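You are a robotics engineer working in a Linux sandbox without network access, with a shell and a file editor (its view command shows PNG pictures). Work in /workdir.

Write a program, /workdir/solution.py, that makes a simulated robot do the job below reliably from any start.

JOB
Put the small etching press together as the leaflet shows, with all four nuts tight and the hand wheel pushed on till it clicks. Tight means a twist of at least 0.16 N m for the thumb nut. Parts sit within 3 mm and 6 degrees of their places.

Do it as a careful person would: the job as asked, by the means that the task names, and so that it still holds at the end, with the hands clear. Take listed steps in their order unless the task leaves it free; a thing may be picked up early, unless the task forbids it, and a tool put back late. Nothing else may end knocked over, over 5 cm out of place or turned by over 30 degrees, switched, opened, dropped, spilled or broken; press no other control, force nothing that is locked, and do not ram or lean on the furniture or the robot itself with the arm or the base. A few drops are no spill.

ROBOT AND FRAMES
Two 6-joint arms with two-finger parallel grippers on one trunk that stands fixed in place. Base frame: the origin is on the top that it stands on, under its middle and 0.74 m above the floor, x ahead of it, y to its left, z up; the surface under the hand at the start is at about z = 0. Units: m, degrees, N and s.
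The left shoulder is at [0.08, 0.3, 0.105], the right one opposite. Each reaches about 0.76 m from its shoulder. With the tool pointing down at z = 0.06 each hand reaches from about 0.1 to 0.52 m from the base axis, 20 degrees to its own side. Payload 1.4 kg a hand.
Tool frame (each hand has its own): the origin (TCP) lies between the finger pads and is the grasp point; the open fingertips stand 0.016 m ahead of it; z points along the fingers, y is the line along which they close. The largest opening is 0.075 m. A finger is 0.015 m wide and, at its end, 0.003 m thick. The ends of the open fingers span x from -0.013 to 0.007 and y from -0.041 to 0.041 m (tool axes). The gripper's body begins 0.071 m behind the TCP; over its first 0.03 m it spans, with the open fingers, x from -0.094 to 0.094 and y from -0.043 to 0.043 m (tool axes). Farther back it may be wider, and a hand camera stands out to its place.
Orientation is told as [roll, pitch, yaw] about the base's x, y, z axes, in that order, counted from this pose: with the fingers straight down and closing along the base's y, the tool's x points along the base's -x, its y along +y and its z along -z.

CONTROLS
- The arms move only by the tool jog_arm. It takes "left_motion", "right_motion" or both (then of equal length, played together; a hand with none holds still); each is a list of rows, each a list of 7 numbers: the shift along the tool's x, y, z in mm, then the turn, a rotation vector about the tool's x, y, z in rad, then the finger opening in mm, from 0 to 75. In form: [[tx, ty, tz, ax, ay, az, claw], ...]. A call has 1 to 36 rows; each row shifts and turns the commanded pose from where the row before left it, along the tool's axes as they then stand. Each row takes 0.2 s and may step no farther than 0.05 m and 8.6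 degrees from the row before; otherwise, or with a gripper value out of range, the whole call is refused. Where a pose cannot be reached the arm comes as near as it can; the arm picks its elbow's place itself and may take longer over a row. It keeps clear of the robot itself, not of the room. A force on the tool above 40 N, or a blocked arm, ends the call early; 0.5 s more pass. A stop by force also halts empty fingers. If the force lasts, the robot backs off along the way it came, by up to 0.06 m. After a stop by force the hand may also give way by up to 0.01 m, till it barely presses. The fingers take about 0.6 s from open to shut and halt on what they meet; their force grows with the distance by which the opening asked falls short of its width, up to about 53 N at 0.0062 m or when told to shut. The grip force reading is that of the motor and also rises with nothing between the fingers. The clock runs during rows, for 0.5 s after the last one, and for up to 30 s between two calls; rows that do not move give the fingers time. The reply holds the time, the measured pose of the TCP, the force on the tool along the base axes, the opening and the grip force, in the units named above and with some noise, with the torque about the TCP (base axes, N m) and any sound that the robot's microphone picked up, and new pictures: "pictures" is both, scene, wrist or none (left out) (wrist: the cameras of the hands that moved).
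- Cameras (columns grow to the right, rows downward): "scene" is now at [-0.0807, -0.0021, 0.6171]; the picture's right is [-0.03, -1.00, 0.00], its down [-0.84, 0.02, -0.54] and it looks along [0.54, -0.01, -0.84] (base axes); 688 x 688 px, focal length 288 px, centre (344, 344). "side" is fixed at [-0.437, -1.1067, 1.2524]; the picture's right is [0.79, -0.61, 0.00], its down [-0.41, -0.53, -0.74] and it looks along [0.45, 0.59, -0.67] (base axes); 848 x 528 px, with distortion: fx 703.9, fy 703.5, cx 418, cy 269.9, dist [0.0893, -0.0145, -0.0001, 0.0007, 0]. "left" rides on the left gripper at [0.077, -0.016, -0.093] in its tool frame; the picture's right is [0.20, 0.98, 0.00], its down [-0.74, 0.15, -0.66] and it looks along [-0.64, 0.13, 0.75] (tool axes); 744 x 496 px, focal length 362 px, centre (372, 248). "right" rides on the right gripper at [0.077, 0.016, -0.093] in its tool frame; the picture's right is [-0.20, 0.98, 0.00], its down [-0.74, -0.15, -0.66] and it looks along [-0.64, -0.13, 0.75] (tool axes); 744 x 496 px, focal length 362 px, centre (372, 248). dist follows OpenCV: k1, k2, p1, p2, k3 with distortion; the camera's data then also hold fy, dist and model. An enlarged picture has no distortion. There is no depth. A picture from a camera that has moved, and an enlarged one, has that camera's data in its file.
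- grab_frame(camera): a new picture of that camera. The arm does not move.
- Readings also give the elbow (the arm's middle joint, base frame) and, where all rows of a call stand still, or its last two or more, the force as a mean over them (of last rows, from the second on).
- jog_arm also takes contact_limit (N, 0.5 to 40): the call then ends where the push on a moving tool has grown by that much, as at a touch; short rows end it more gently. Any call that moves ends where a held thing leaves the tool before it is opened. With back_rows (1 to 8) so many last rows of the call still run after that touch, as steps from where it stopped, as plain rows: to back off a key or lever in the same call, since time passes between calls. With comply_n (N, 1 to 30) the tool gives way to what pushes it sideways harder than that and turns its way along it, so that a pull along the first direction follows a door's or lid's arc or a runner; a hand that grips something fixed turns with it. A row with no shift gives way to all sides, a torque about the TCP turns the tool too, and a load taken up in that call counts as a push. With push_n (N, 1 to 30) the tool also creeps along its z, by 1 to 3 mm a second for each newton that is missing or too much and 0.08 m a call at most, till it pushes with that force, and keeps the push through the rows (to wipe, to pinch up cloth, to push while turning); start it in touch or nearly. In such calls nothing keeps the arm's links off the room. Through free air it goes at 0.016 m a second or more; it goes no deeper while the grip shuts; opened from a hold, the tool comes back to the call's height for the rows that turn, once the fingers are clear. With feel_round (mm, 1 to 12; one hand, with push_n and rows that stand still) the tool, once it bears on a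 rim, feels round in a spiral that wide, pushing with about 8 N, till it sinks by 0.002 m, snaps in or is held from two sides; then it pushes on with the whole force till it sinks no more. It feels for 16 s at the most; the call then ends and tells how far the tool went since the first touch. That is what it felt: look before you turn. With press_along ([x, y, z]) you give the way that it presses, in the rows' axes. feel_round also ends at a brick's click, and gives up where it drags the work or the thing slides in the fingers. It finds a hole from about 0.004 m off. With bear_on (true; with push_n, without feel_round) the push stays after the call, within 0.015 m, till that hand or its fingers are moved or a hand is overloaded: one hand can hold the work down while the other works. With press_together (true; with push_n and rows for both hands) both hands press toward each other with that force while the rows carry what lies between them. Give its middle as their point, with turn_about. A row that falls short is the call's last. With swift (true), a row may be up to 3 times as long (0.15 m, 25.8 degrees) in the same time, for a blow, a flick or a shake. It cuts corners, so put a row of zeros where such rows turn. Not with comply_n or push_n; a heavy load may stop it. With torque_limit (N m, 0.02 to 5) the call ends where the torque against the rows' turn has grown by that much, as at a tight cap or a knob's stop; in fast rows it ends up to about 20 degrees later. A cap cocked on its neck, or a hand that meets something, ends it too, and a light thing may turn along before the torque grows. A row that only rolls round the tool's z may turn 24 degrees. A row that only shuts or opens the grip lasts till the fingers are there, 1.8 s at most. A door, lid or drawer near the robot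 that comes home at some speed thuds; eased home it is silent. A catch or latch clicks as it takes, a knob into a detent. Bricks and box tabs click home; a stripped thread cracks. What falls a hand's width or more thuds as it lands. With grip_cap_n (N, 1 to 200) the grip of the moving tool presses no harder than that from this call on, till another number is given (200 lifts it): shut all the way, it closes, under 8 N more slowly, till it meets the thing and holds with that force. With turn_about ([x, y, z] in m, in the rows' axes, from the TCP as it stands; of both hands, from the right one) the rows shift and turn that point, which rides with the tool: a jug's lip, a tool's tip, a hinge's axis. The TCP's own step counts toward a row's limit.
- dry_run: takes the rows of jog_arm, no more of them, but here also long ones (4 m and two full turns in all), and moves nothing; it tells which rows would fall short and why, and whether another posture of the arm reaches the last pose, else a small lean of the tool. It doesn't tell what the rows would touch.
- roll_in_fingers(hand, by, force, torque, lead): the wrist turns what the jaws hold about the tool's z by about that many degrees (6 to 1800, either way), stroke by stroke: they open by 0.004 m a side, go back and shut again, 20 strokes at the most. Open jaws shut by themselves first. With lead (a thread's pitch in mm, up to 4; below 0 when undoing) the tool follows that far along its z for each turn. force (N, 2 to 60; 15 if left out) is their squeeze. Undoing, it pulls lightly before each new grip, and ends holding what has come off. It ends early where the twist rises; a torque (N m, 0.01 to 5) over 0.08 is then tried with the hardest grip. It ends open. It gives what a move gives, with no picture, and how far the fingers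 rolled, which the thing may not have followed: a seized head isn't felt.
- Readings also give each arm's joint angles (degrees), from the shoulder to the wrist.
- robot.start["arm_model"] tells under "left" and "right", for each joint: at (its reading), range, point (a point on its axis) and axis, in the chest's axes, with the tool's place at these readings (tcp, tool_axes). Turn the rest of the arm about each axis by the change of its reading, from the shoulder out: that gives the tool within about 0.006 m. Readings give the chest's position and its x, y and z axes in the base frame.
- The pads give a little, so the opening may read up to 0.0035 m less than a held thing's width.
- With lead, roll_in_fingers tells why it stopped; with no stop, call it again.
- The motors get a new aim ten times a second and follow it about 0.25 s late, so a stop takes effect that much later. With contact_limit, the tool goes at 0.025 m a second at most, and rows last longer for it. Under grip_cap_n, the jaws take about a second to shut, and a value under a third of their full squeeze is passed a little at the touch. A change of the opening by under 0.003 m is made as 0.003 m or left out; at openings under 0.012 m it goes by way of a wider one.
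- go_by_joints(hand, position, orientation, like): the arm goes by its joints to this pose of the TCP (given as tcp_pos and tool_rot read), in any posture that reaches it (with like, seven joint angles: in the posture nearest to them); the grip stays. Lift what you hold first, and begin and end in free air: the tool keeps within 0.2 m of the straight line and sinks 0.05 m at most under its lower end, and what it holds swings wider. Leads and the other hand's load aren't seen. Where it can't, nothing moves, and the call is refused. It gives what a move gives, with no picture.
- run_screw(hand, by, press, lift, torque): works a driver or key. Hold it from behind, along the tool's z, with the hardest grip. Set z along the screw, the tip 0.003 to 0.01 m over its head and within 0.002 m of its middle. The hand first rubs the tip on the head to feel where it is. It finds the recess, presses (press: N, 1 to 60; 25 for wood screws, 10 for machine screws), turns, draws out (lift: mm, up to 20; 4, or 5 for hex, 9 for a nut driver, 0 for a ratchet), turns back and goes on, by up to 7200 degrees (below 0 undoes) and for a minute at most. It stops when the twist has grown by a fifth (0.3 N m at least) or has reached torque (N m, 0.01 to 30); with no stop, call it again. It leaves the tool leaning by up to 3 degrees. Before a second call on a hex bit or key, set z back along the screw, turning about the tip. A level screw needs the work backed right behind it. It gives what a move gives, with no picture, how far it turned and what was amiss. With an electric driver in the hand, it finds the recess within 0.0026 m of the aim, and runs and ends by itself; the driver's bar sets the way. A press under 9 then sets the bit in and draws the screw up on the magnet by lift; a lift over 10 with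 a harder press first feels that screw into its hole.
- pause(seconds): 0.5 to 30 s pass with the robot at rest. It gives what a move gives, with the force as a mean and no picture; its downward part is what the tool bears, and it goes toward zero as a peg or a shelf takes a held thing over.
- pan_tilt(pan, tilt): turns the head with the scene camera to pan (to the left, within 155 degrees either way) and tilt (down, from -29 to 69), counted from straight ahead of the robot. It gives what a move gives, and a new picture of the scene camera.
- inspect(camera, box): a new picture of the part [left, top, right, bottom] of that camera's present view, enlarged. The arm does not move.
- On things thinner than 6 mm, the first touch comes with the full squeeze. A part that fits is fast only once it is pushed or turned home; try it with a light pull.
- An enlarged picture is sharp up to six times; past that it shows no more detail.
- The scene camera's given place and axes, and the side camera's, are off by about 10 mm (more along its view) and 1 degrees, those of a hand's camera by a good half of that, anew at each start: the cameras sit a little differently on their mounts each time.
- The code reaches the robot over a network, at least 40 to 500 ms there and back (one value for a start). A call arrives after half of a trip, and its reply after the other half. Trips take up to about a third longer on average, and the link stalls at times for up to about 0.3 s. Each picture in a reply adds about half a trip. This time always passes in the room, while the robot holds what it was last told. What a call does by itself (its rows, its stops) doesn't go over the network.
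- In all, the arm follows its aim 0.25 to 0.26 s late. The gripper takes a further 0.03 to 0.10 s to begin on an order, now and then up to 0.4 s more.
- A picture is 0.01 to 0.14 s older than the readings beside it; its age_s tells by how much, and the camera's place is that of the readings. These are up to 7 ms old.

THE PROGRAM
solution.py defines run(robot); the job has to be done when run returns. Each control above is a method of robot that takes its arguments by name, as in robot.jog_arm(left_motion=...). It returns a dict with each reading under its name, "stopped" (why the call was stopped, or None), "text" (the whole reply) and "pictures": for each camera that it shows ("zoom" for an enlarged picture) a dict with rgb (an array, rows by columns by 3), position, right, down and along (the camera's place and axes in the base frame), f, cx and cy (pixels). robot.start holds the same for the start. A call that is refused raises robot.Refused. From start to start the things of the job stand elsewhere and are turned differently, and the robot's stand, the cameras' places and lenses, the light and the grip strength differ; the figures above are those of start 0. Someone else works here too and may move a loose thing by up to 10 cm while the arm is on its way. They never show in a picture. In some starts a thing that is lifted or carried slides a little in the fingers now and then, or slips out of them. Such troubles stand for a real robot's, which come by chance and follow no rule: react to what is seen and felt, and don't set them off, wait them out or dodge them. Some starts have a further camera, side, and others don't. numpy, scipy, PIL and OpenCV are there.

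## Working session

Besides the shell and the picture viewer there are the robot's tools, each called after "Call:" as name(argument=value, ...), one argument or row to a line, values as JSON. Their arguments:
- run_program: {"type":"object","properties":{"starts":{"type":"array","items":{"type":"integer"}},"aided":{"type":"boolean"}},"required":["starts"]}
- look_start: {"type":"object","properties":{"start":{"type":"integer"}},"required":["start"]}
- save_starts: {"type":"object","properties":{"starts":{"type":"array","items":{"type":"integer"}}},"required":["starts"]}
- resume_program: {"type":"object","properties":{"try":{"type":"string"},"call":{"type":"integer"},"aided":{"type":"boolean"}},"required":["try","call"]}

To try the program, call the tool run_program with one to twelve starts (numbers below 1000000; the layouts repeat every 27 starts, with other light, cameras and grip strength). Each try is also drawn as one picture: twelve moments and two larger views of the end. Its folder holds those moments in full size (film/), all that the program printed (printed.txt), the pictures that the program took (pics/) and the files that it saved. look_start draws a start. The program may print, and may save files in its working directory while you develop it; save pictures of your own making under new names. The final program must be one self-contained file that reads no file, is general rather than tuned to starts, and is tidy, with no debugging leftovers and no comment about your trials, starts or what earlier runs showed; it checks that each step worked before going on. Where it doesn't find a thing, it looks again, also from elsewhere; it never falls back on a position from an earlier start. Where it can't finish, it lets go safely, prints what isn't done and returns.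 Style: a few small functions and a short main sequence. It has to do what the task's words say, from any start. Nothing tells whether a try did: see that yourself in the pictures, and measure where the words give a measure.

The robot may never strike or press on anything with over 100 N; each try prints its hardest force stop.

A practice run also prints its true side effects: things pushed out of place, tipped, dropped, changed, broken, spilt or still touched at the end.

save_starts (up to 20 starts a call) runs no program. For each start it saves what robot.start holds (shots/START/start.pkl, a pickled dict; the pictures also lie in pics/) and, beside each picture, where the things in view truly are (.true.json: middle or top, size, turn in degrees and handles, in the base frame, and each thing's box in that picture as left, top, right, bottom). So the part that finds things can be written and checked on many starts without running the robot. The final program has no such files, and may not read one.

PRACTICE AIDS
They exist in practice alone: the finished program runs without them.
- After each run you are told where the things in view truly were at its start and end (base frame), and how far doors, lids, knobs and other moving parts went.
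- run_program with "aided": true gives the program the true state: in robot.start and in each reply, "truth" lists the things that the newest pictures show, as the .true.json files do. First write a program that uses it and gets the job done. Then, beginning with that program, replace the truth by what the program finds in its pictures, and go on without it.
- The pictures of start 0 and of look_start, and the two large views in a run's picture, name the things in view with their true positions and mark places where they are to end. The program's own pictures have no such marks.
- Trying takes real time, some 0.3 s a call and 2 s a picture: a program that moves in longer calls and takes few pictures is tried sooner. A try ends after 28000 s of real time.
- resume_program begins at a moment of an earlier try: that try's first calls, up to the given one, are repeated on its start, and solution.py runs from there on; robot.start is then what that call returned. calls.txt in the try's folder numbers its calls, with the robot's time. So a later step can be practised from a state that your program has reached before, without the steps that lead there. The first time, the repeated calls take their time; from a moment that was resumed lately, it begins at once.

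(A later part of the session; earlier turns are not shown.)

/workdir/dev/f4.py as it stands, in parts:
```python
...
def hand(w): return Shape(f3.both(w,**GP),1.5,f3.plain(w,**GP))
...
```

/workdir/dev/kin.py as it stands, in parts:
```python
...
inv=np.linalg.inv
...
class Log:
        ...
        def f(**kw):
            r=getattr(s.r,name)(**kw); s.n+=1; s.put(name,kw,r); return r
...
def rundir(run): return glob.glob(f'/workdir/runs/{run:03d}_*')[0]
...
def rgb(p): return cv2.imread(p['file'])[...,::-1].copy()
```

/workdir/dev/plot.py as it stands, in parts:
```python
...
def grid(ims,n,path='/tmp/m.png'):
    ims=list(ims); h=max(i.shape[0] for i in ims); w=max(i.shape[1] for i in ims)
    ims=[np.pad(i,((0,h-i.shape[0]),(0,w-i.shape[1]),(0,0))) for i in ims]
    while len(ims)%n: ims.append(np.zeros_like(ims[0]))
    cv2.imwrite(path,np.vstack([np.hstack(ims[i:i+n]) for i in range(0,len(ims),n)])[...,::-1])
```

```bash
cd /workdir
cd dev && cat > p_1geo.py <<'EOF'
"""Assemble the small etching press.

Every part has a solid model that is matched to the edges in the pictures. The hand cameras measure
the held part against the frame, and the arms are steered joint by joint through their friction.
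"""
import functools

import cv2
import numpy as np
from numpy.linalg import inv, norm
from scipy.optimize import least_squares
from scipy.spatial import ConvexHull
from scipy.spatial.transform import Rotation

MM = 1e-3
DEG = np.pi / 180


class Trouble(Exception):
    """A step did not work out."""


# ---------------------------------------------------------------- poses (4 x 4, metres)

def rot(vector):
    return Rotation.from_rotvec(vector).as_matrix()


def pose(turn=np.eye(3), place=(0, 0, 0)):
    out = np.eye(4)
    out[:3, :3], out[:3, 3] = turn, place
    return out


def shift(x=0, y=0, z=0):
    return pose(place=(x, y, z))


def spin(axis, degrees):
    return pose(Rotation.from_euler(axis, degrees, degrees=True).as_matrix())


def twist(step):
    return pose(rot(step[3:]), step[:3])


def untwist(a):
    return np.r_[a[:3, 3], Rotation.from_matrix(a[:3, :3]).as_rotvec()]


def apply(a, points):
    return np.asarray(points) @ a[:3, :3].T + a[:3, 3]


def between(a, b, share):
    return a @ twist(share * untwist(inv(a) @ b))


def gap(a, b):
    """The shift and the turn that lead from a to b, along the outer axes."""
    return np.r_[b[:3, 3] - a[:3, 3], Rotation.from_matrix(b[:3, :3] @ a[:3, :3].T).as_rotvec()]


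def yaw_of(a):
    return np.arctan2(a[1, 0], a[0, 0]) / DEG


def wrap(degrees):
    return (degrees + 180) % 360 - 180


def flat(x, y, z, yaw=0):
    return shift(x, y, z) @ spin('z', yaw)


def pinch(x, y, z, heading, lean=0):
    """A tool pose with the fingertips at this point; lean tips the fingers away from the camera."""
    return flat(x, y, z, heading) @ spin('y', 180 - lean) @ shift(z=-15.5 * MM)


# ---------------------------------------------------------------- solid models (given in mm)

def box(xs, ys, zs):
    return [(x, y, z) for x in xs for y in ys for z in zs]


def drum(rings, at=(0, 0, 0), axis=2, sides=32):
    t = np.arange(sides) * 2 * np.pi / sides
    points = [np.c_[r * np.cos(t), r * np.sin(t), np.full(sides, h)] for r, h in rings]
    return np.roll(np.vstack(points), axis - 2, 1) + at


def hull_edges(corners, step):
    """Points along the edges of a convex piece: place, direction and both faces' normals."""
    hull, rows = ConvexHull(corners), []
    for i, (face, others) in enumerate(zip(hull.simplices, hull.neighbors)):
        for j, other in enumerate(others):
            n1, n2 = hull.equations[[i, other], :3]
            if other > i and n1 @ n2 < 0.9999:
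                a, b = corners[np.delete(face, j)]
                count = max(1, round(norm(b - a) / step))
                rows += [np.r_[a + (b - a) * (k + .5) / count, (b - a) / norm(b - a), n1, n2] for k in range(count)]
    return np.array(rows)


def ring_edges(radius, x, y, z):
    t = np.arange(20) * np.pi / 10
    out, up = np.c_[np.cos(t), np.sin(t), 0 * t], np.tile([0., 0, 1], (len(t), 1))
    return np.c_[(out * radius + (x, y, z)) * MM, np.cross(up, out), up, up]


class Shape:
    """Convex pieces with their edges; plain pieces only hide things, rings are circles on top faces."""

    def __init__(self, pieces, plain=(), rings=(), step=2.0):
        corners = [np.array(piece, float) * MM for piece in (*pieces, *plain)]
        self.corners = np.vstack(corners)
        self.planes = [np.unique(ConvexHull(c).equations.round(7), axis=0) for c in corners]
        edges = [self.exposed(hull_edges(c, step * MM), k) for k, c in enumerate(corners[:len(pieces)])]
        self.edges = np.vstack(edges + [ring_edges(*ring) for ring in rings])

    def exposed(self, edges, own):
        for a, b in ((6, 9), (9, 6)):
            for k, planes in enumerate(self.planes):
                beside = edges[:, :3] + .2 * MM * (edges[:, a:a + 3] - .5 * edges[:, b:b + 3])
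                edges = edges[((beside @ planes[:, :3].T + planes[:, 3]).max(1) > 0) | (k == own)]
        return edges

    def hides(self, eye, points):
        rays = points - eye
        end, hidden = 1 - .4 * MM / norm(rays, axis=1), np.zeros(len(points), bool)
        for planes in self.planes:
            slope = rays @ planes[:, :3].T + 1e-13
            t = -(planes[:, :3] @ eye + planes[:, 3] + .03 * MM) / slope
            hidden |= np.where(slope < 0, t, 0).max(1, initial=0) < np.minimum(np.where(slope > 0, t, 9).min(1), end)
        return hidden

    def seen_from(self, eye):
        """The visible edge points, and how much each counts: outlines more than creases."""
        e = self.edges
        rays = (eye - e[:, :3]) / norm(eye - e[:, :3], axis=1)[:, None]
        a, b, bend = (e[:, 6:9] * rays).sum(1), (e[:, 9:] * rays).sum(1), (e[:, 6:9] * e[:, 9:]).sum(1)
        facing = np.minimum(a, b) > .15
        weight = np.where((a * b < 0) | facing & (bend > .9999), 1, .4 * (facing & (bend < .8)))
        keep = weight > 0
        keep[keep] = ~self.hides(eye, e[keep, :3])
        return e[keep], weight[keep]


def frame_shape():
    pieces = [box((-100, 100), (-55, 55), (0, 5.2))]
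    for a in (1, -1):
        pieces += [box((a * 74.7, a * 84.6), (-33.5, 33.5), (5.2, 38)), box((-5.8, 5.8), (a * 35, a * 46.5), (5.2, 19.5))]
        for b in (1, -1):
            post = ((5.8, 5.2), (43.6, 5.2), (35.5, 77.5), (8.4, 77.5), (5.8, 74.9))
            pieces += [[(a * x, b * y, z) for y in (35, 46.5) for x, z in post],
                       drum([(3.35, 77.5), (3.35, 98), (1.9, 100)], (a * 26, b * 40.8, 0), sides=16),
                       box((a * 74.7, a * 84.6), (b * 30.5, b * 33.5), (38, 42.7))]
    return Shape(pieces, step=2.5)


def roller_shape(front, collar=()):
    return Shape([drum([(12.5, -33.7), (14, -32.2), (14, 32.2), (12.5, 33.7)], axis=1),
                  drum([(5, 33.7), (5, 49.8), (4, 50.8)], axis=1, sides=16),
                  drum([(5, -33.7), (5, 1 - front), (4, -front)], axis=1, sides=16), *collar])


@functools.cache
def finger_shape(opening):
    tip, knee = box((-6.5, 5.5), (0, 2.76), (15.5,)), box((-27.4, 7.2), (0, 6.4), (-12.8,))
    root, block = box((-55.8, 7.2), (2.05, 19.3), (-44.1,)), box((-60, 7.3), (1.9, 22), (-44.1, -66))

    def both(*pieces):
        return [[(x, side * (y + opening / 2), z) for x, y, z in piece] for piece in pieces for side in (1, -1)]
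    return Shape(both(tip + knee, knee + root), both(block) + [box((-94, -15), (-62, 62), (-62, -100))], step=1.5)


SHAPES = {
    'frame': frame_shape(),
    'lower roller': roller_shape(51),
    'top roller': roller_shape(71, [drum([(7.5, -50.7), (7.5, -53.5)], axis=1, sides=16)]),
    'bed plate': Shape([box((-100, 100), (-28, 28), (0, 6))]),
    'felt': Shape([box((-55, 55), (-26, 26), (0, 4))]),
    'bearing bar': Shape([box((-37, 37), (-8, 8), (0, 9.8)), box((-4.9, 4.9), (-5.7, 5.7), (-9, 0))],
                         rings=[(3.7, x, 0, 9.8) for x in (26, -26)]),
    'thumb nut': Shape([drum([(11.3, 4.1), (11.3, 14)])], [drum([(7, 0), (7, 4.1)])], [(3.2, 0, 0, 14)]),
    'hand wheel': Shape([drum([(26, 17), (28, 19), (28, 26.2), (26, 28.2)]), drum([(10, 0), (10, 17)])],
                        rings=[(7.8, 0, 0, 29), (22, 0, 0, 28.2)]),
}


EOF
cat > p_2vis.py <<'EOF'
# ---------------------------------------------------------------- matching models to pictures

class View:
    """A picture, where its camera is taken to be, and the shapes that stand in the way."""

    def __init__(self, picture, place=None, blockers=()):
        self.rgb, self.f = picture['rgb'], picture['f']
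        self.centre = np.array([picture['cx'], picture['cy']]) - .5
        self.size = np.array(self.rgb.shape[1::-1])
        self.pose = camera_pose(picture) if place is None else place
        self.blockers = list(blockers)
        self.smooth = cv2.GaussianBlur(self.rgb.astype(np.float32), (0, 0), .8)

    def pixels(self, points):
        local = (points - self.pose[:3, 3]) @ self.pose[:3, :3]
        return local[..., :2] / np.maximum(local[..., 2:], MM) * self.f + self.centre

    def outline(self, shape, at):
        """The visible edge points of a shape, their pixels, their normals in the picture, their weights."""
        eye = self.pose[:3, 3]
        edges, weight = shape.seen_from(apply(inv(at), eye))
        points = apply(at, edges[:, :3])
        pixels = self.pixels(points)
        keep = ((pixels > 4) & (pixels < self.size - 5)).all(1)
        for other, place in self.blockers:
            keep[keep] = ~other.hides(apply(inv(place), eye), apply(inv(place), points[keep]))
        along = self.pixels(points + .1 * MM * edges[:, 3:6] @ at[:3, :3].T) - pixels
        normals = along[:, ::-1] * (1, -1) / (norm(along, axis=1)[:, None] + 1e-12)
        return edges[keep, :3], pixels[keep], normals[keep], weight[keep]

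    @functools.cached_property
    def nearest(self):
        """For each of twelve directions and each pixel, the nearest edge of that direction."""
        gx, gy = (cv2.Sobel(np.sqrt(self.smooth), -1, k, 1 - k) * 12.5 for k in (1, 0))
        edge = cv2.Canny(gx.astype(np.int16), gy.astype(np.int16), 12, 24, L2gradient=True) > 0
        angle, maps = .5 * np.arctan2(2 * (gx * gy).sum(2), (gx * gx - gy * gy).sum(2)), []
        for way in np.arange(12) * np.pi / 12:
            on = edge & (np.abs(np.sin(angle - np.float32(way))) < .3)
            on[0, 0] = True
            label = cv2.distanceTransformWithLabels(np.uint8(~on), cv2.DIST_L2, 5, labelType=cv2.DIST_LABEL_PIXEL)[1]
            maps.append(np.argwhere(on)[:, ::-1].astype(np.int16)[label - 1])
        return np.array(maps)

    def probe(self, pixels, normals, reach):
        """How far along each normal the best edge lies, and how strong it is."""
        steps = np.arange(-reach - 1, reach + 1.1, .5)
        line = pixels[:, None] + steps[:, None] * normals[:, None]
        profile = sum(cv2.remap(self.smooth, np.float32(line + side * normals[:, None, ::-1] * (1, -1)), None,
                                cv2.INTER_LINEAR, borderMode=cv2.BORDER_REPLICATE) for side in (-1.5, 0, 1.5)) / 3
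        slope = norm((profile[:, 2:] - profile[:, :-2]) / np.sqrt(4 * profile.mean(1, keepdims=True) + 20), axis=2)
        a, b, c, steps = slope[:, :-2], slope[:, 1:-1], slope[:, 2:], steps[2:-2]
        merit = np.sqrt(b) * ((b >= a) & (b > c)) * np.exp(-(steps / reach) ** 2)
        best = np.arange(len(pixels)), merit.argmax(1)
        a, b, c = a[best], b[best], c[best]
        return steps[best[1]] + .25 * (a - c) / np.minimum(a - 2 * b + c, -1e-6), b * (merit[best] > 0)

    def slopes(self, at, points, normals, freedom):
        start = self.pixels(apply(at, points))
        moved = [self.pixels(apply(at @ twist(way * 1e-3), points)) for way in freedom]
        return ((np.array(moved) - start) * normals).sum(2).T * 1e3


def camera_pose(picture):
    axes = np.c_[picture['right'], picture['down'], picture['along']]
    return pose(Rotation.from_matrix(axes).as_matrix(), picture['position'])


def freedom(at, about, shifts, turns):
    """Twists of a thing at a pose that shift it (mm) along and turn it (degrees) about another pose's axes."""
    change, sizes = inv(at) @ about, np.r_[np.ones(3) * shifts * MM, np.ones(3) * turns * DEG]
    return np.array([untwist(change @ twist(way * 1e-3) @ inv(change)) * 1e3 for way in np.diag(sizes) if way.any()])


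def search(view, shape, at, ways, tries):
    """Slide many guesses onto the nearest edges; gives the best as amounts of the ways."""
    points, _, normals, weight = view.outline(shape, at)
    points, normals, weight = (a[::len(points) // 200 + 1] for a in (points, normals, weight))
    slopes, weight = view.slopes(at, points, normals, ways), weight * 12 / weight.sum()
    squares = (slopes[:, :, None] * slopes[:, None]).reshape(len(points), -1)
    direction = np.round(np.arctan2(normals[:, 1], normals[:, 0]) * 12 / np.pi).astype(int) % 12
    guesses = np.random.default_rng(0).normal(size=(tries, len(ways))) * np.linspace(0, 1.8, tries)[:, None]
    for scale in (12, 9, 7, 5, 4, 4, 3, 3, 2, 2, 1.5):
        steps = guesses @ ways
        pixels = view.pixels(apply(at, points @ rot(steps[:, 3:]).transpose(0, 2, 1) + steps[:, None, :3]))
        cell = np.clip(pixels.round(), 0, view.size - 1).astype(int)
        miss = view.nearest[direction, cell[..., 1], cell[..., 0]] - pixels
        close = 1 / (1 + (miss ** 2).sum(2) / scale ** 2)
        order = np.argsort(.02 * (guesses ** 2).sum(1) - close @ weight)
        trust = close ** 2 * weight * 4 / scale ** 2
        stiffness = (trust @ squares).reshape(len(guesses), len(ways), -1) + .3 * np.eye(len(ways))
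        pull = (trust * (miss * normals).sum(2)) @ slopes - .1 * guesses
        guesses = (guesses + np.linalg.solve(stiffness, pull[..., None])[..., 0])[order[:max(20, len(order) * 3 // 4)]]
    return guesses[0]


def match(view, shape, at, ways, tries=400):
    """The pose near a guess at which a shape fits the picture, and the share of its edges that are there."""
    if len(view.outline(shape, at)[0]) < 15:
        return at, 0.
    amounts = search(view, shape, at, ways, tries)
    at = at @ twist(amounts @ ways)
    for reach in (5, 4, 3, 2, 2):
        points, pixels, normals, weight = view.outline(shape, at)
        if len(points) < 15:
            return at, 0.
        offset, strength = view.probe(pixels, normals, reach)
        slopes, more = view.slopes(at, points, normals, ways), np.zeros(len(ways))
        for _ in range(4):
            rest = offset - slopes @ more
            trust = np.clip((strength - .15) / .6, 0, 1) / (1 + (rest / (.35 * reach)) ** 2) ** 2 / (.6 * reach) ** 2
            more = np.linalg.solve(slopes.T @ (slopes * trust[:, None]) + np.eye(len(ways)), slopes.T @ (trust * offset) - amounts)
        amounts, at = amounts + more, at @ twist(more @ ways)
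    return at, np.average((np.abs(rest) < 1.2) & (strength > .25), weights=weight)


EOF
cat > p_3arm.py <<'EOF'
# ---------------------------------------------------------------- arms

JOINTS = [0, 1, 3, 4, 5, 6]
FRICTION = np.array([.45, 1.25, 1.1, 1.1, 1.1, .9]) * DEG  # how far the command leads a joint before it moves


class Arm:
    """One arm. Joint angles are the motors' readings; poses are the true ones, as far as they are known."""

    def __init__(self, robot, side):
        self.robot, self.side = robot, side
        model, chest = robot.start['arm_model'][side], np.array(robot.start['chest position'])
        self.home = np.radians(model['at'])[JOINTS]
        self.low, self.high = (np.radians(model['range'])[JOINTS] + (2.5 * DEG, -2.5 * DEG)).T
        self.points, self.axes = np.array(model['point'])[JOINTS] + chest, np.array(model['axis'])[JOINTS]
        self.tool = pose(Rotation.from_matrix(np.transpose(model['tool_axes'])).as_matrix(), model['tcp'] + chest)
        self.errors, self.sightings = np.zeros(9), []
        self.read(robot.start)
        self.command, self.bias, self.claw = self.q, np.zeros(6), 75
        self.mount = inv(self.chain(self.q)[0]) @ camera_pose(robot.start['pictures'][side])

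    def chain(self, q):
        """The tool's pose by the motors, and its Jacobian."""
        at, axes, points = np.eye(4), [], []
        for turn, axis, point in zip(rot(self.axes * (q - self.home)[:, None]), self.axes, self.points):
            axes.append(at[:3, :3] @ axis)
            points.append(apply(at, point))
            at = at @ pose(turn, point - turn @ point)
        at = at @ self.tool
        return at, np.vstack([np.cross(axes, at[:3, 3] - points).T, np.transpose(axes)])

    def solve(self, goal, q, low=-np.inf, high=np.inf):
        """Joint angles for a pose; at a joint's end the tool leans rather than miss the place."""
        weight = np.array([1, 1, 1, .03, .03, .03])
        for _ in range(40):
            at, jacobian = self.chain(q)
            miss, jacobian, free = weight * gap(at, goal), jacobian * weight[:, None], np.ones(6, bool)
            for _ in range(2):
                used = jacobian * free
                step = np.linalg.solve(used.T @ used + 1e-7 * np.eye(6), used.T @ miss)
                free &= ~((q >= high) & (step > 0) | (q <= low) & (step < 0))
            q = np.clip(q + step * .3 / max(.3, np.abs(step).max()), low, high)
            if np.abs(step).max() < 1e-5:
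                break
        return q

    def place(self, q, errors=None):
        errors = self.errors if errors is None else errors
        return shift(*errors[6:]) @ self.chain(q + errors[:6])[0]

    def joints(self, goal, near=None):
        offset = self.errors[:6]
        near = self.posture(goal) if near is None else near
        return self.solve(shift(*-self.errors[6:]) @ goal, near + offset, self.low + offset, self.high + offset) - offset

    def posture(self, goal):
        """Rough joint angles for a pose, with the elbow up."""
        out = goal[:3, 3] - .1 * goal[:3, 2] - self.points[0]
        bearing, heading = np.arctan2(out[1], out[0]), np.arctan2(-goal[0, 1], goal[1, 1])
        roll = wrap((heading - bearing) / DEG) * DEG
        return np.array([bearing * np.sign(self.axes[0, 2]), .2, 1.6, 1.2, np.pi / 2, -roll * np.sign(self.axes[0, 2])])

    @property
    def pose(self):
        return self.place(self.q)

    def read(self, reply):
        turn = Rotation.from_euler('xyz', reply[self.side + '_tool_rot'], degrees=True).as_matrix()
        at = pose(turn, reply[self.side + '_tcp_pos']) @ spin('y', 180)
        self.q = self.solve(at, np.radians(reply[self.side + '_joint angles'])[JOINTS])
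        self.width, self.reply = reply[self.side + '_width'] / MM, reply

    def learn(self, true_pose):
        """Fit the joints' offsets to all the tool poses that the camera has measured."""
        self.sightings = [s for s in self.sightings if np.abs(s[0] - self.q).max() > 4 * DEG][-14:] + [(self.q, true_pose)]

        def misses(errors):
            seen = [gap(self.place(q, errors), at) / (MM, MM, MM, .005, .005, .012) for q, at in self.sightings]
            return np.r_[np.ravel(seen), errors / (.01, .01, .01, .04, .04, .05, .008, .008, .004)]
        self.errors = least_squares(misses, self.errors, loss='soft_l1', x_scale=.01, max_nfev=8).x

    def rows(self, commands):
        """Rows for jog_arm that pass through these commanded joint angles, and the angles of each row."""
        steps = [self.command]
        for command in commands:
            change = gap(self.chain(steps[-1])[0], self.chain(command)[0])
            count = int(max(norm(change[:3]) / .04, norm(change[3:]) / .135)) + 1
            steps += list(np.linspace(steps[-1], command, count + 1)[1:])
        poses = [self.chain(q)[0] for q in steps]
        moves = [untwist(inv(a) @ b) / (MM, MM, MM, 1, 1, 1) for a, b in zip(poses, poses[1:])]
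        return [[*move.tolist(), float(self.claw)] for move in moves], steps[1:]

    def send(self, commands, **options):
        rows, steps = self.rows(commands)
        for k in range(0, len(rows), 36):
            reply = self.robot.jog_arm(**{self.side + '_motion': rows[k:k + 36]}, **options)
            self.read(reply)
            self.command = steps[k:k + 36][-1]
            if reply['stopped'] or 'out of reach' in reply['text']:
                self.command, self.bias = self.q, np.zeros(6)
                raise Trouble(f"the {self.side} arm was stopped ({reply['stopped'] or 'out of reach'})")

    def follow(self, path):
        """Move through these joint angles, each joint led by its friction and its load."""
        start, anchor, lead, way, commands = self.q, self.q, self.command - self.q, np.zeros(6), []
        for q in path:
            moves = np.abs(q - anchor) > .08 * DEG
            way = np.where(moves, np.sign(q - anchor), way)
            lead = np.where(moves, way * np.maximum(way * lead, way * self.bias + .7 * FRICTION), lead)
            anchor = np.where(moves, q, anchor)
            commands.append(np.clip(anchor + lead, self.low - 2 * DEG, self.high + 2 * DEG))
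        self.send(commands)
        went = (way != 0) & (np.abs(self.q - start) > .3 * DEG)
        self.bias = np.where(went, (self.bias + self.command - self.q - way * FRICTION) / 2, self.bias)

    def line(self, goal, step=.012):
        start, path = self.pose, [self.q]
        change = gap(start, goal)
        count = int(max(norm(change[:3]) / step, norm(change[3:]) / step / 7)) + 1
        for k in range(count):
            path.append(self.joints(between(start, goal, (k + 1) / count), path[-1]))
        self.follow(path[1:])

    def settle(self, goal, within=MM, tries=5):
        q = self.joints(goal, self.q)
        for _ in range(tries):
            miss = gap(self.pose, self.place(q))
            if norm(miss[:3]) < within and norm(miss[3:]) < 10 * within:
                return
            self.follow([q])

    def swing(self, goal):
        change = self.joints(goal) - self.q
        count = int(np.abs(change / (.07, .07, .07, .1, .1, .12)).max()) + 2
        self.follow([self.q + change * share for share in .5 - .5 * np.cos(np.linspace(0, np.pi, count + 1)[1:])])

    def travel(self, goal, height):
        """Go up to a height, over, and down to the goal."""
        def raised(at):
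            return shift(z=max(0, height - at[2, 3])) @ at
        if self.pose[2, 3] < height - .01:
            self.line(raised(self.pose), .02)
        self.swing(raised(goal))
        if goal[2, 3] < height:
            self.line(goal, .02)

    def relax(self):
        """Take the push out of the command."""
        self.bias = np.zeros(6)
        self.send(np.linspace(self.command, self.q, 4)[1:])

    def grip(self, opening, **options):
        self.claw = opening
        self.send([self.command], **options)

    def view(self, blockers=()):
        picture = self.robot.grab_frame(camera=self.side)['pictures'][self.side]
        return View(picture, self.pose @ self.mount, [(finger_shape(round(self.width)), self.pose), *blockers])

    def find_fingers(self):
        """Measure where the camera sits on the hand."""
        view = self.view()
        view.blockers = []
        seen, score = match(view, finger_shape(round(self.width, 1)), self.pose, freedom(self.pose, view.pose, 5, .5), 800)
        if score > .8:
            self.mount = inv(seen) @ view.pose
        return score > .8


EOF
cat > build.py <<'EOF'
import glob
open('/workdir/dev/press.py','w').write(''.join(open(f).read() for f in sorted(glob.glob('/workdir/dev/p_*.py'))))
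EOF
cat > rig.py <<'EOF'
"""dev wrapper: logging, overlays of matches, state snapshots"""
import sys, os, pickle, time, glob, importlib.util, shutil
import numpy as np, cv2
from kin import Log, load_log, rundir
if os.getcwd().startswith('/workdir/runs/'):
    shutil.copy('/workdir/dev/press.py','press.py'); sys.path.insert(0,os.getcwd())
import press as P
from press import *
NAME={id(v):k for k,v in SHAPES.items()}
def draw(view,items,scale=2,crop=None):
    im=cv2.resize((255*(view.rgb/255.)**.6).astype(np.uint8),None,fx=scale,fy=scale,interpolation=cv2.INTER_CUBIC); U=[]
    for sh,M in items:
        E,u,n,w=view.outline(sh,M); U.append(u)
        for p,r in zip(u,w): cv2.circle(im,tuple(int(v) for v in ((p+.5)*scale-.5)*16),14,(255,0,0) if r>.5 else (0,255,0),-1,cv2.LINE_AA,4)
    if crop is not None and sum(map(len,U)):
        U=np.vstack(U)*scale; a=np.maximum(U.min(0)-crop,0).astype(int); b=(U.max(0)+crop).astype(int); im=im[a[1]:b[1],a[0]:b[0]]
    return im
def sname(sh):
    if id(sh) in NAME: return NAME[id(sh)]
    return ('fingers',float(2e3*np.abs(sh.corners[0,1])))
def sget(n): return SHAPES[n] if isinstance(n,str) else finger_shape(round(n[1],1))
def hook(robot):
    robot=Log(robot); raw=P.match; f=open('matches.pkl','wb'); init=P.View.__init__
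    def vinit(self,picture,*a,**k): init(self,picture,*a,**k); self.n=robot.n
    def match(view,shape,at,ways,tries=400):
        out=raw(view,shape,at,ways,tries)
        pickle.dump(dict(n=view.n,f=view.f,centre=view.centre,pose=view.pose,bl=[(sname(s),p) for s,p in view.blockers],shape=sname(shape),at=at,ways=ways,tries=tries,out=out),f); f.flush()
        return out
    P.match=match; P.View.__init__=vinit; P.robot_log=robot
    return robot
def matches(run):
    out=[]
    with open(rundir(run)+'/matches.pkl','rb') as f:
        while True:
            try: out.append(pickle.load(f))
            except EOFError: return out
def review(run,m):
    files=sorted(glob.glob(f"{rundir(run)}/im/{m['n']:04d}_*.jpg"))
    return View(dict(rgb=cv2.imread(files[0])[...,::-1].copy(),f=m['f'],cx=m['centre'][0]+.5,cy=m['centre'][1]+.5),m['pose'],[(sget(n),p) for n,p in m['bl']])
class Pick(pickle.Pickler):
    def persistent_id(s,o): return 'robot' if isinstance(o,Log) else 'S'+NAME[id(o)] if id(o) in NAME else None
def save(job,tag):
    with open(f'state_{tag}.pkl','wb') as f: Pick(f).dump(job)
    print(f'== {tag}: call {job.robot.n} clock {max(a.reply["clock"] for a in job.arms)}')
def load(robot,run,tag):
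    class Un(pickle.Unpickler):
        def persistent_load(s,k): return robot if k=='robot' else SHAPES[k[1:]]
    return Un(open(f'{rundir(run)}/state_{tag}.pkl','rb')).load()
def fmt(d): return f'[{d[0]*1e3:.1f} {d[1]*1e3:.1f} {d[2]*1e3:.1f} | {d[3]/DEG:.1f} {d[4]/DEG:.1f} {d[5]/DEG:.1f}]'
def tr(robot,name): return [(t['centre'],t['yaw'],t['tilt']) for t in robot.truth if name in t['name']]
EOF
cat > show.py <<'EOF'
"""show.py RUN n1 n2 ... : overlays of the matches made in those pictures"""
from rig import *; from plot import grid
run=int(sys.argv[1]); M=matches(run); ims=[]; sc=float(os.environ.get('S',1)); cols=int(os.environ.get('C',2))
for n in map(int,sys.argv[2:]):
    ms=[m for m in M if m['n']==n]
    if not ms: im=cv2.imread(sorted(glob.glob(f"{rundir(run)}/im/{n:04d}_*.jpg"))[0])[...,::-1]; im=cv2.resize((255*(im/255.)**.6).astype(np.uint8),None,fx=sc,fy=sc)
    else: im=draw(review(run,ms[-1]),[(sget(m['shape']),m['out'][0]) for m in ms],sc); print(n,[(m['shape'],round(m['out'][1],2)) for m in ms])
    im=np.ascontiguousarray(im); cv2.putText(im,str(n),(5,20),0,.7,(255,255,0),2); ims.append(im)
grid(ims,cols)
EOF
python3 build.py && python3 - <<'EOF'
from rig import *
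import types
st=pickle.load(open('/workdir/shots/0/start.pkl','rb')); rb=types.SimpleNamespace(start=st)
for side in ('left','right'):
    A=Arm(rb,side); s=1 if side=='left' else -1
    for h in (0,60,-60,-120,120):
        G=pinch(.3,.1*s,.05,h); t=time.time(); q=A.joints(G); print(side,h,np.degrees(A.posture(G)).round(),np.degrees(q).round(),fmt(gap(A.place(q),G)),round(time.time()-t,3))
EOF
```

```text
left 0 [40. 11. 92. 69. 90. 40.] [35. 18. 98. 65. 90. 35.] [0.0 -0.0 0.0 | 0.0 0.0 -0.0] 0.004
left 60 [ 40.  11.  92.  69.  90. 100.] [ 32.   9. 108.  63.  90.  92.] [0.0 -0.0 0.0 | 0.0 0.0 -0.0] 0.005
left -60 [ 40.  11.  92.  69.  90. -20.] [ 42.  19.  96.  65.  90. -18.] [0.0 -0.0 0.0 | 0.0 0.0 0.0] 0.005
left -120 [ 40.  11.  92.  69.  90. -80.] [ 47.  12. 104.  63.  90. -73.] [0.0 -0.0 0.0 | 0.0 0.0 0.0] 0.004
left 120 [ 40.  11.  92.  69.  90. 160.] [ 24.   8. 113.  63.  75. 116.] [-0.6 -1.3 -0.0 | 14.5 -6.6 28.1] 0.005
right 0 [40. 11. 92. 69. 90. 40.] [35. 18. 98. 65. 90. 35.] [0.0 0.0 0.0 | -0.0 0.0 0.0] 0.002
right 60 [ 40.  11.  92.  69.  90. -20.] [ 42.  19.  96.  65.  90. -18.] [0.0 0.0 0.0 | -0.0 0.0 -0.0] 0.005
right -60 [ 40.  11.  92.  69.  90. 100.] [ 32.   9. 108.  63.  90.  92.] [0.0 0.0 0.0 | -0.0 0.0 0.0] 0.004
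right -120 [ 40.  11.  92.  69.  90. 160.] [ 24.   8. 113.  63.  75. 116.] [-0.6 1.3 -0.0 | -14.5 -6.6 -28.1] 0.006
right 120 [ 40.  11.  92.  69.  90. -80.] [ 48.  13. 104.  63.  90. -72.] [0.0 0.0 0.0 | -0.0 0.0 -0.0] 0.002
```

```bash
cd /workdir; ls; ls -la dev runs; cat dev/p_1geo.py
```

```text
dev
pics
runs
shots
solution.py
start0
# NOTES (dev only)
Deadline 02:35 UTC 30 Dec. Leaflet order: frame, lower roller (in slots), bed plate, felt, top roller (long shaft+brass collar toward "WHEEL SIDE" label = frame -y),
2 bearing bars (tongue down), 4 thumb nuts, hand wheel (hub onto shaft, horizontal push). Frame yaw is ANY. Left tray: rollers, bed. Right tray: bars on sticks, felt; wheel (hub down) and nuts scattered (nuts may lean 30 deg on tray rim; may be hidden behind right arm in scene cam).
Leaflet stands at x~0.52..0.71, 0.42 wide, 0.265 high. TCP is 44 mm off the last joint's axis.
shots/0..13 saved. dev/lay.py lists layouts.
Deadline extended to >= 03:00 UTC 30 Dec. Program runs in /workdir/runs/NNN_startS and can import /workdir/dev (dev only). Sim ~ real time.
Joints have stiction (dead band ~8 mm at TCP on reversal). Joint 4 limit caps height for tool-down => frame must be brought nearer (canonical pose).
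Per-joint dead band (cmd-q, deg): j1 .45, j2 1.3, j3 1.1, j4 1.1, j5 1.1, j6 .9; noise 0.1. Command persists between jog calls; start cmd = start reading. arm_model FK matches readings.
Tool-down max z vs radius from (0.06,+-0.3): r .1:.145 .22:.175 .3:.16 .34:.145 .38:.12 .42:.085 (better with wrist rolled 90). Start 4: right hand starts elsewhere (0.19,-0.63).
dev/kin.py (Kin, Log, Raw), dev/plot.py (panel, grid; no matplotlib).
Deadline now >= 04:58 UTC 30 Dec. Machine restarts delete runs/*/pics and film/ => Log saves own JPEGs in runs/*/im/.
Wrist cam: fingers enter from picture bottom, tips near (283,225)/(510,187) right cam at 75 mm; camera is a ~25mm cube on a stalk. Pole base near (0.04,0).
dev:
total 148
drwxr-xr-x 3 agent agent  4096 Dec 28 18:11 .
drwxr-xr-x 7 agent agent  4096 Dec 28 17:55 ..
drwxr-xr-x 2 agent agent  4096 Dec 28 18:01 __pycache__
-rw-r--r-- 1 agent agent  1102 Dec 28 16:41 a1.py
-rw-r--r-- 1 agent agent   127 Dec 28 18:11 build.py
-rw-r--r-- 1 agent agent  1097 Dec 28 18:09 c1.py
-rw-r--r-- 1 agent agent  3459 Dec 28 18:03 f1.pkl
-rw-r--r-- 1 agent agent   877 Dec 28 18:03 f1.py
-rw-r--r-- 1 agent agent  3476 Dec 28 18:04 f2.pkl
-rw-r--r-- 1 agent agent  1435 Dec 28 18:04 f2.py
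-rw-r--r-- 1 agent agent  1728 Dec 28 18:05 f3.py
-rw-r--r-- 1 agent agent  2760 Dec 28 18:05 f4.py
-rw-r--r-- 1 agent agent   715 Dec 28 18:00 fm.py
-rw-r--r-- 1 agent agent  4450 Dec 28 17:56 kin.py
-rw-r--r-- 1 agent agent   512 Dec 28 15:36 lay.py
-rw-r--r-- 1 agent agent  2999 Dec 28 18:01 mot.py
-rw-r--r-- 1 agent agent  7295 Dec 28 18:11 p_1geo.py
-rw-r--r-- 1 agent agent  6694 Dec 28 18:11 p_2vis.py
-rw-r--r-- 1 agent agent  8379 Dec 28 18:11 p_3arm.py
-rw-r--r-- 1 agent agent  2018 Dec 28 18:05 pfit.py
-rw-r--r-- 1 agent agent  1336 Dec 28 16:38 plot.py
-rw-r--r-- 1 agent agent 22368 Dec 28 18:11 press.py
-rw-r--r-- 1 agent agent  2877 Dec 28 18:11 rig.py
-rw-r--r-- 1 agent agent   719 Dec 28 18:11 show.py
-rw-r--r-- 1 agent agent  8755 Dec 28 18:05 vis.py

runs:
total 32
drwxr-xr-x 8 agent agent 4096 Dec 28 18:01 .
drwxr-xr-x 7 agent agent 4096 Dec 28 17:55 ..
drwxr-xr-x 2 agent agent 4096 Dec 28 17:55 001_start0
drwxr-xr-x 2 agent agent 4096 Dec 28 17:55 003_start0
drwxr-xr-x 2 agent agent 4096 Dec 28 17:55 004_start0
drwxr-xr-x 2 agent agent 4096 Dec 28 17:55 005_start0
drwxr-xr-x 5 agent agent 4096 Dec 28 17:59 006_start0
drwxr-xr-x 5 agent agent 4096 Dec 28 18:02 007_start0
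"""Assemble the small etching press.

Every part has a solid model that is matched to the edges in the pictures. The hand cameras measure
the held part against the frame, and the arms are steered joint by joint through their friction.
"""
import functools

import cv2
import numpy as np
from numpy.linalg import inv, norm
from scipy.optimize import least_squares
from scipy.spatial import ConvexHull
from scipy.spatial.transform import Rotation

MM = 1e-3
DEG = np.pi / 180


class Trouble(Exception):
    """A step did not work out."""


# ---------------------------------------------------------------- poses (4 x 4, metres)

def rot(vector):
    return Rotation.from_rotvec(vector).as_matrix()


def pose(turn=np.eye(3), place=(0, 0, 0)):
    out = np.eye(4)
    out[:3, :3], out[:3, 3] = turn, place
    return out


def shift(x=0, y=0, z=0):
    return pose(place=(x, y, z))


def spin(axis, degrees):
    return pose(Rotation.from_euler(axis, degrees, degrees=True).as_matrix())


def twist(step):
    return pose(rot(step[3:]), step[:3])


def untwist(a):
    return np.r_[a[:3, 3], Rotation.from_matrix(a[:3, :3]).as_rotvec()]


def apply(a, points):
    return np.asarray(points) @ a[:3, :3].T + a[:3, 3]


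def between(a, b, share):
    return a @ twist(share * untwist(inv(a) @ b))


def gap(a, b):
    """The shift and the turn that lead from a to b, along the outer axes."""
    return np.r_[b[:3, 3] - a[:3, 3], Rotation.from_matrix(b[:3, :3] @ a[:3, :3].T).as_rotvec()]


def yaw_of(a):
    return np.arctan2(a[1, 0], a[0, 0]) / DEG


def wrap(degrees):
    return (degrees + 180) % 360 - 180


def flat(x, y, z, yaw=0):
    return shift(x, y, z) @ spin('z', yaw)


def pinch(x, y, z, heading, lean=0):
    """A tool pose with the fingertips at this point; lean tips the fingers away from the camera."""
    return flat(x, y, z, heading) @ spin('y', 180 - lean) @ shift(z=-15.5 * MM)


# ---------------------------------------------------------------- solid models (given in mm)

def box(xs, ys, zs):
    return [(x, y, z) for x in xs for y in ys for z in zs]


def drum(rings, at=(0, 0, 0), axis=2, sides=32):
    t = np.arange(sides) * 2 * np.pi / sides
    points = [np.c_[r * np.cos(t), r * np.sin(t), np.full(sides, h)] for r, h in rings]
    return np.roll(np.vstack(points), axis - 2, 1) + at


def hull_edges(corners, step):
    """Points along the edges of a convex piece: place, direction and both faces' normals."""
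    hull, rows = ConvexHull(corners), []
    for i, (face, others) in enumerate(zip(hull.simplices, hull.neighbors)):
        for j, other in enumerate(others):
            n1, n2 = hull.equations[[i, other], :3]
            if other > i and n1 @ n2 < 0.9999:
                a, b = corners[np.delete(face, j)]
                count = max(1, round(norm(b - a) / step))
                rows += [np.r_[a + (b - a) * (k + .5) / count, (b - a) / norm(b - a), n1, n2] for k in range(count)]
    return np.array(rows)


def ring_edges(radius, x, y, z):
    t = np.arange(20) * np.pi / 10
    out, up = np.c_[np.cos(t), np.sin(t), 0 * t], np.tile([0., 0, 1], (len(t), 1))
    return np.c_[(out * radius + (x, y, z)) * MM, np.cross(up, out), up, up]


class Shape:
    """Convex pieces with their edges; plain pieces only hide things, rings are circles on top faces."""

    def __init__(self, pieces, plain=(), rings=(), step=2.0):
        corners = [np.array(piece, float) * MM for piece in (*pieces, *plain)]
        self.corners = np.vstack(corners)
        self.planes = [np.unique(ConvexHull(c).equations.round(7), axis=0) for c in corners]
        edges = [self.exposed(hull_edges(c, step * MM), k) for k, c in enumerate(corners[:len(pieces)])]
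        self.edges = np.vstack(edges + [ring_edges(*ring) for ring in rings])

    def exposed(self, edges, own):
        for a, b in ((6, 9), (9, 6)):
            for k, planes in enumerate(self.planes):
                beside = edges[:, :3] + .2 * MM * (edges[:, a:a + 3] - .5 * edges[:, b:b + 3])
                edges = edges[((beside @ planes[:, :3].T + planes[:, 3]).max(1) > 0) | (k == own)]
        return edges

    def hides(self, eye, points):
        rays = points - eye
        end, hidden = 1 - .4 * MM / norm(rays, axis=1), np.zeros(len(points), bool)
        for planes in self.planes:
            slope = rays @ planes[:, :3].T + 1e-13
            t = -(planes[:, :3] @ eye + planes[:, 3] + .03 * MM) / slope
            hidden |= np.where(slope < 0, t, 0).max(1, initial=0) < np.minimum(np.where(slope > 0, t, 9).min(1), end)
        return hidden

    def seen_from(self, eye):
        """The visible edge points, and how much each counts: outlines more than creases."""
        e = self.edges
        rays = (eye - e[:, :3]) / norm(eye - e[:, :3], axis=1)[:, None]
        a, b, bend = (e[:, 6:9] * rays).sum(1), (e[:, 9:] * rays).sum(1), (e[:, 6:9] * e[:, 9:]).sum(1)
        facing = np.minimum(a, b) > .15
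        weight = np.where((a * b < 0) | facing & (bend > .9999), 1, .4 * (facing & (bend < .8)))
        keep = weight > 0
        keep[keep] = ~self.hides(eye, e[keep, :3])
        return e[keep], weight[keep]


def frame_shape():
    pieces = [box((-100, 100), (-55, 55), (0, 5.2))]
    for a in (1, -1):
        pieces += [box((a * 74.7, a * 84.6), (-33.5, 33.5), (5.2, 38)), box((-5.8, 5.8), (a * 35, a * 46.5), (5.2, 19.5))]
        for b in (1, -1):
            post = ((5.8, 5.2), (43.6, 5.2), (35.5, 77.5), (8.4, 77.5), (5.8, 74.9))
            pieces += [[(a * x, b * y, z) for y in (35, 46.5) for x, z in post],
                       drum([(3.35, 77.5), (3.35, 98), (1.9, 100)], (a * 26, b * 40.8, 0), sides=16),
                       box((a * 74.7, a * 84.6), (b * 30.5, b * 33.5), (38, 42.7))]
    return Shape(pieces, step=2.5)


def roller_shape(front, collar=()):
    return Shape([drum([(12.5, -33.7), (14, -32.2), (14, 32.2), (12.5, 33.7)], axis=1),
                  drum([(5, 33.7), (5, 49.8), (4, 50.8)], axis=1, sides=16),
                  drum([(5, -33.7), (5, 1 - front), (4, -front)], axis=1, sides=16), *collar])


@functools.cache
def finger_shape(opening):
    tip, knee = box((-6.5, 5.5), (0, 2.76), (15.5,)), box((-27.4, 7.2), (0, 6.4), (-12.8,))
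    root, block = box((-55.8, 7.2), (2.05, 19.3), (-44.1,)), box((-60, 7.3), (1.9, 22), (-44.1, -66))

    def both(*pieces):
        return [[(x, side * (y + opening / 2), z) for x, y, z in piece] for piece in pieces for side in (1, -1)]
    return Shape(both(tip + knee, knee + root), both(block) + [box((-94, -15), (-62, 62), (-62, -100))], step=1.5)


SHAPES = {
    'frame': frame_shape(),
    'lower roller': roller_shape(51),
    'top roller': roller_shape(71, [drum([(7.5, -50.7), (7.5, -53.5)], axis=1, sides=16)]),
    'bed plate': Shape([box((-100, 100), (-28, 28), (0, 6))]),
    'felt': Shape([box((-55, 55), (-26, 26), (0, 4))]),
    'bearing bar': Shape([box((-37, 37), (-8, 8), (0, 9.8)), box((-4.9, 4.9), (-5.7, 5.7), (-9, 0))],
                         rings=[(3.7, x, 0, 9.8) for x in (26, -26)]),
    'thumb nut': Shape([drum([(11.3, 4.1), (11.3, 14)])], [drum([(7, 0), (7, 4.1)])], [(3.2, 0, 0, 14)]),
    'hand wheel': Shape([drum([(26, 17), (28, 19), (28, 26.2), (26, 28.2)]), drum([(10, 0), (10, 17)])],
                        rings=[(7.8, 0, 0, 29), (22, 0, 0, 28.2)]),
}
```

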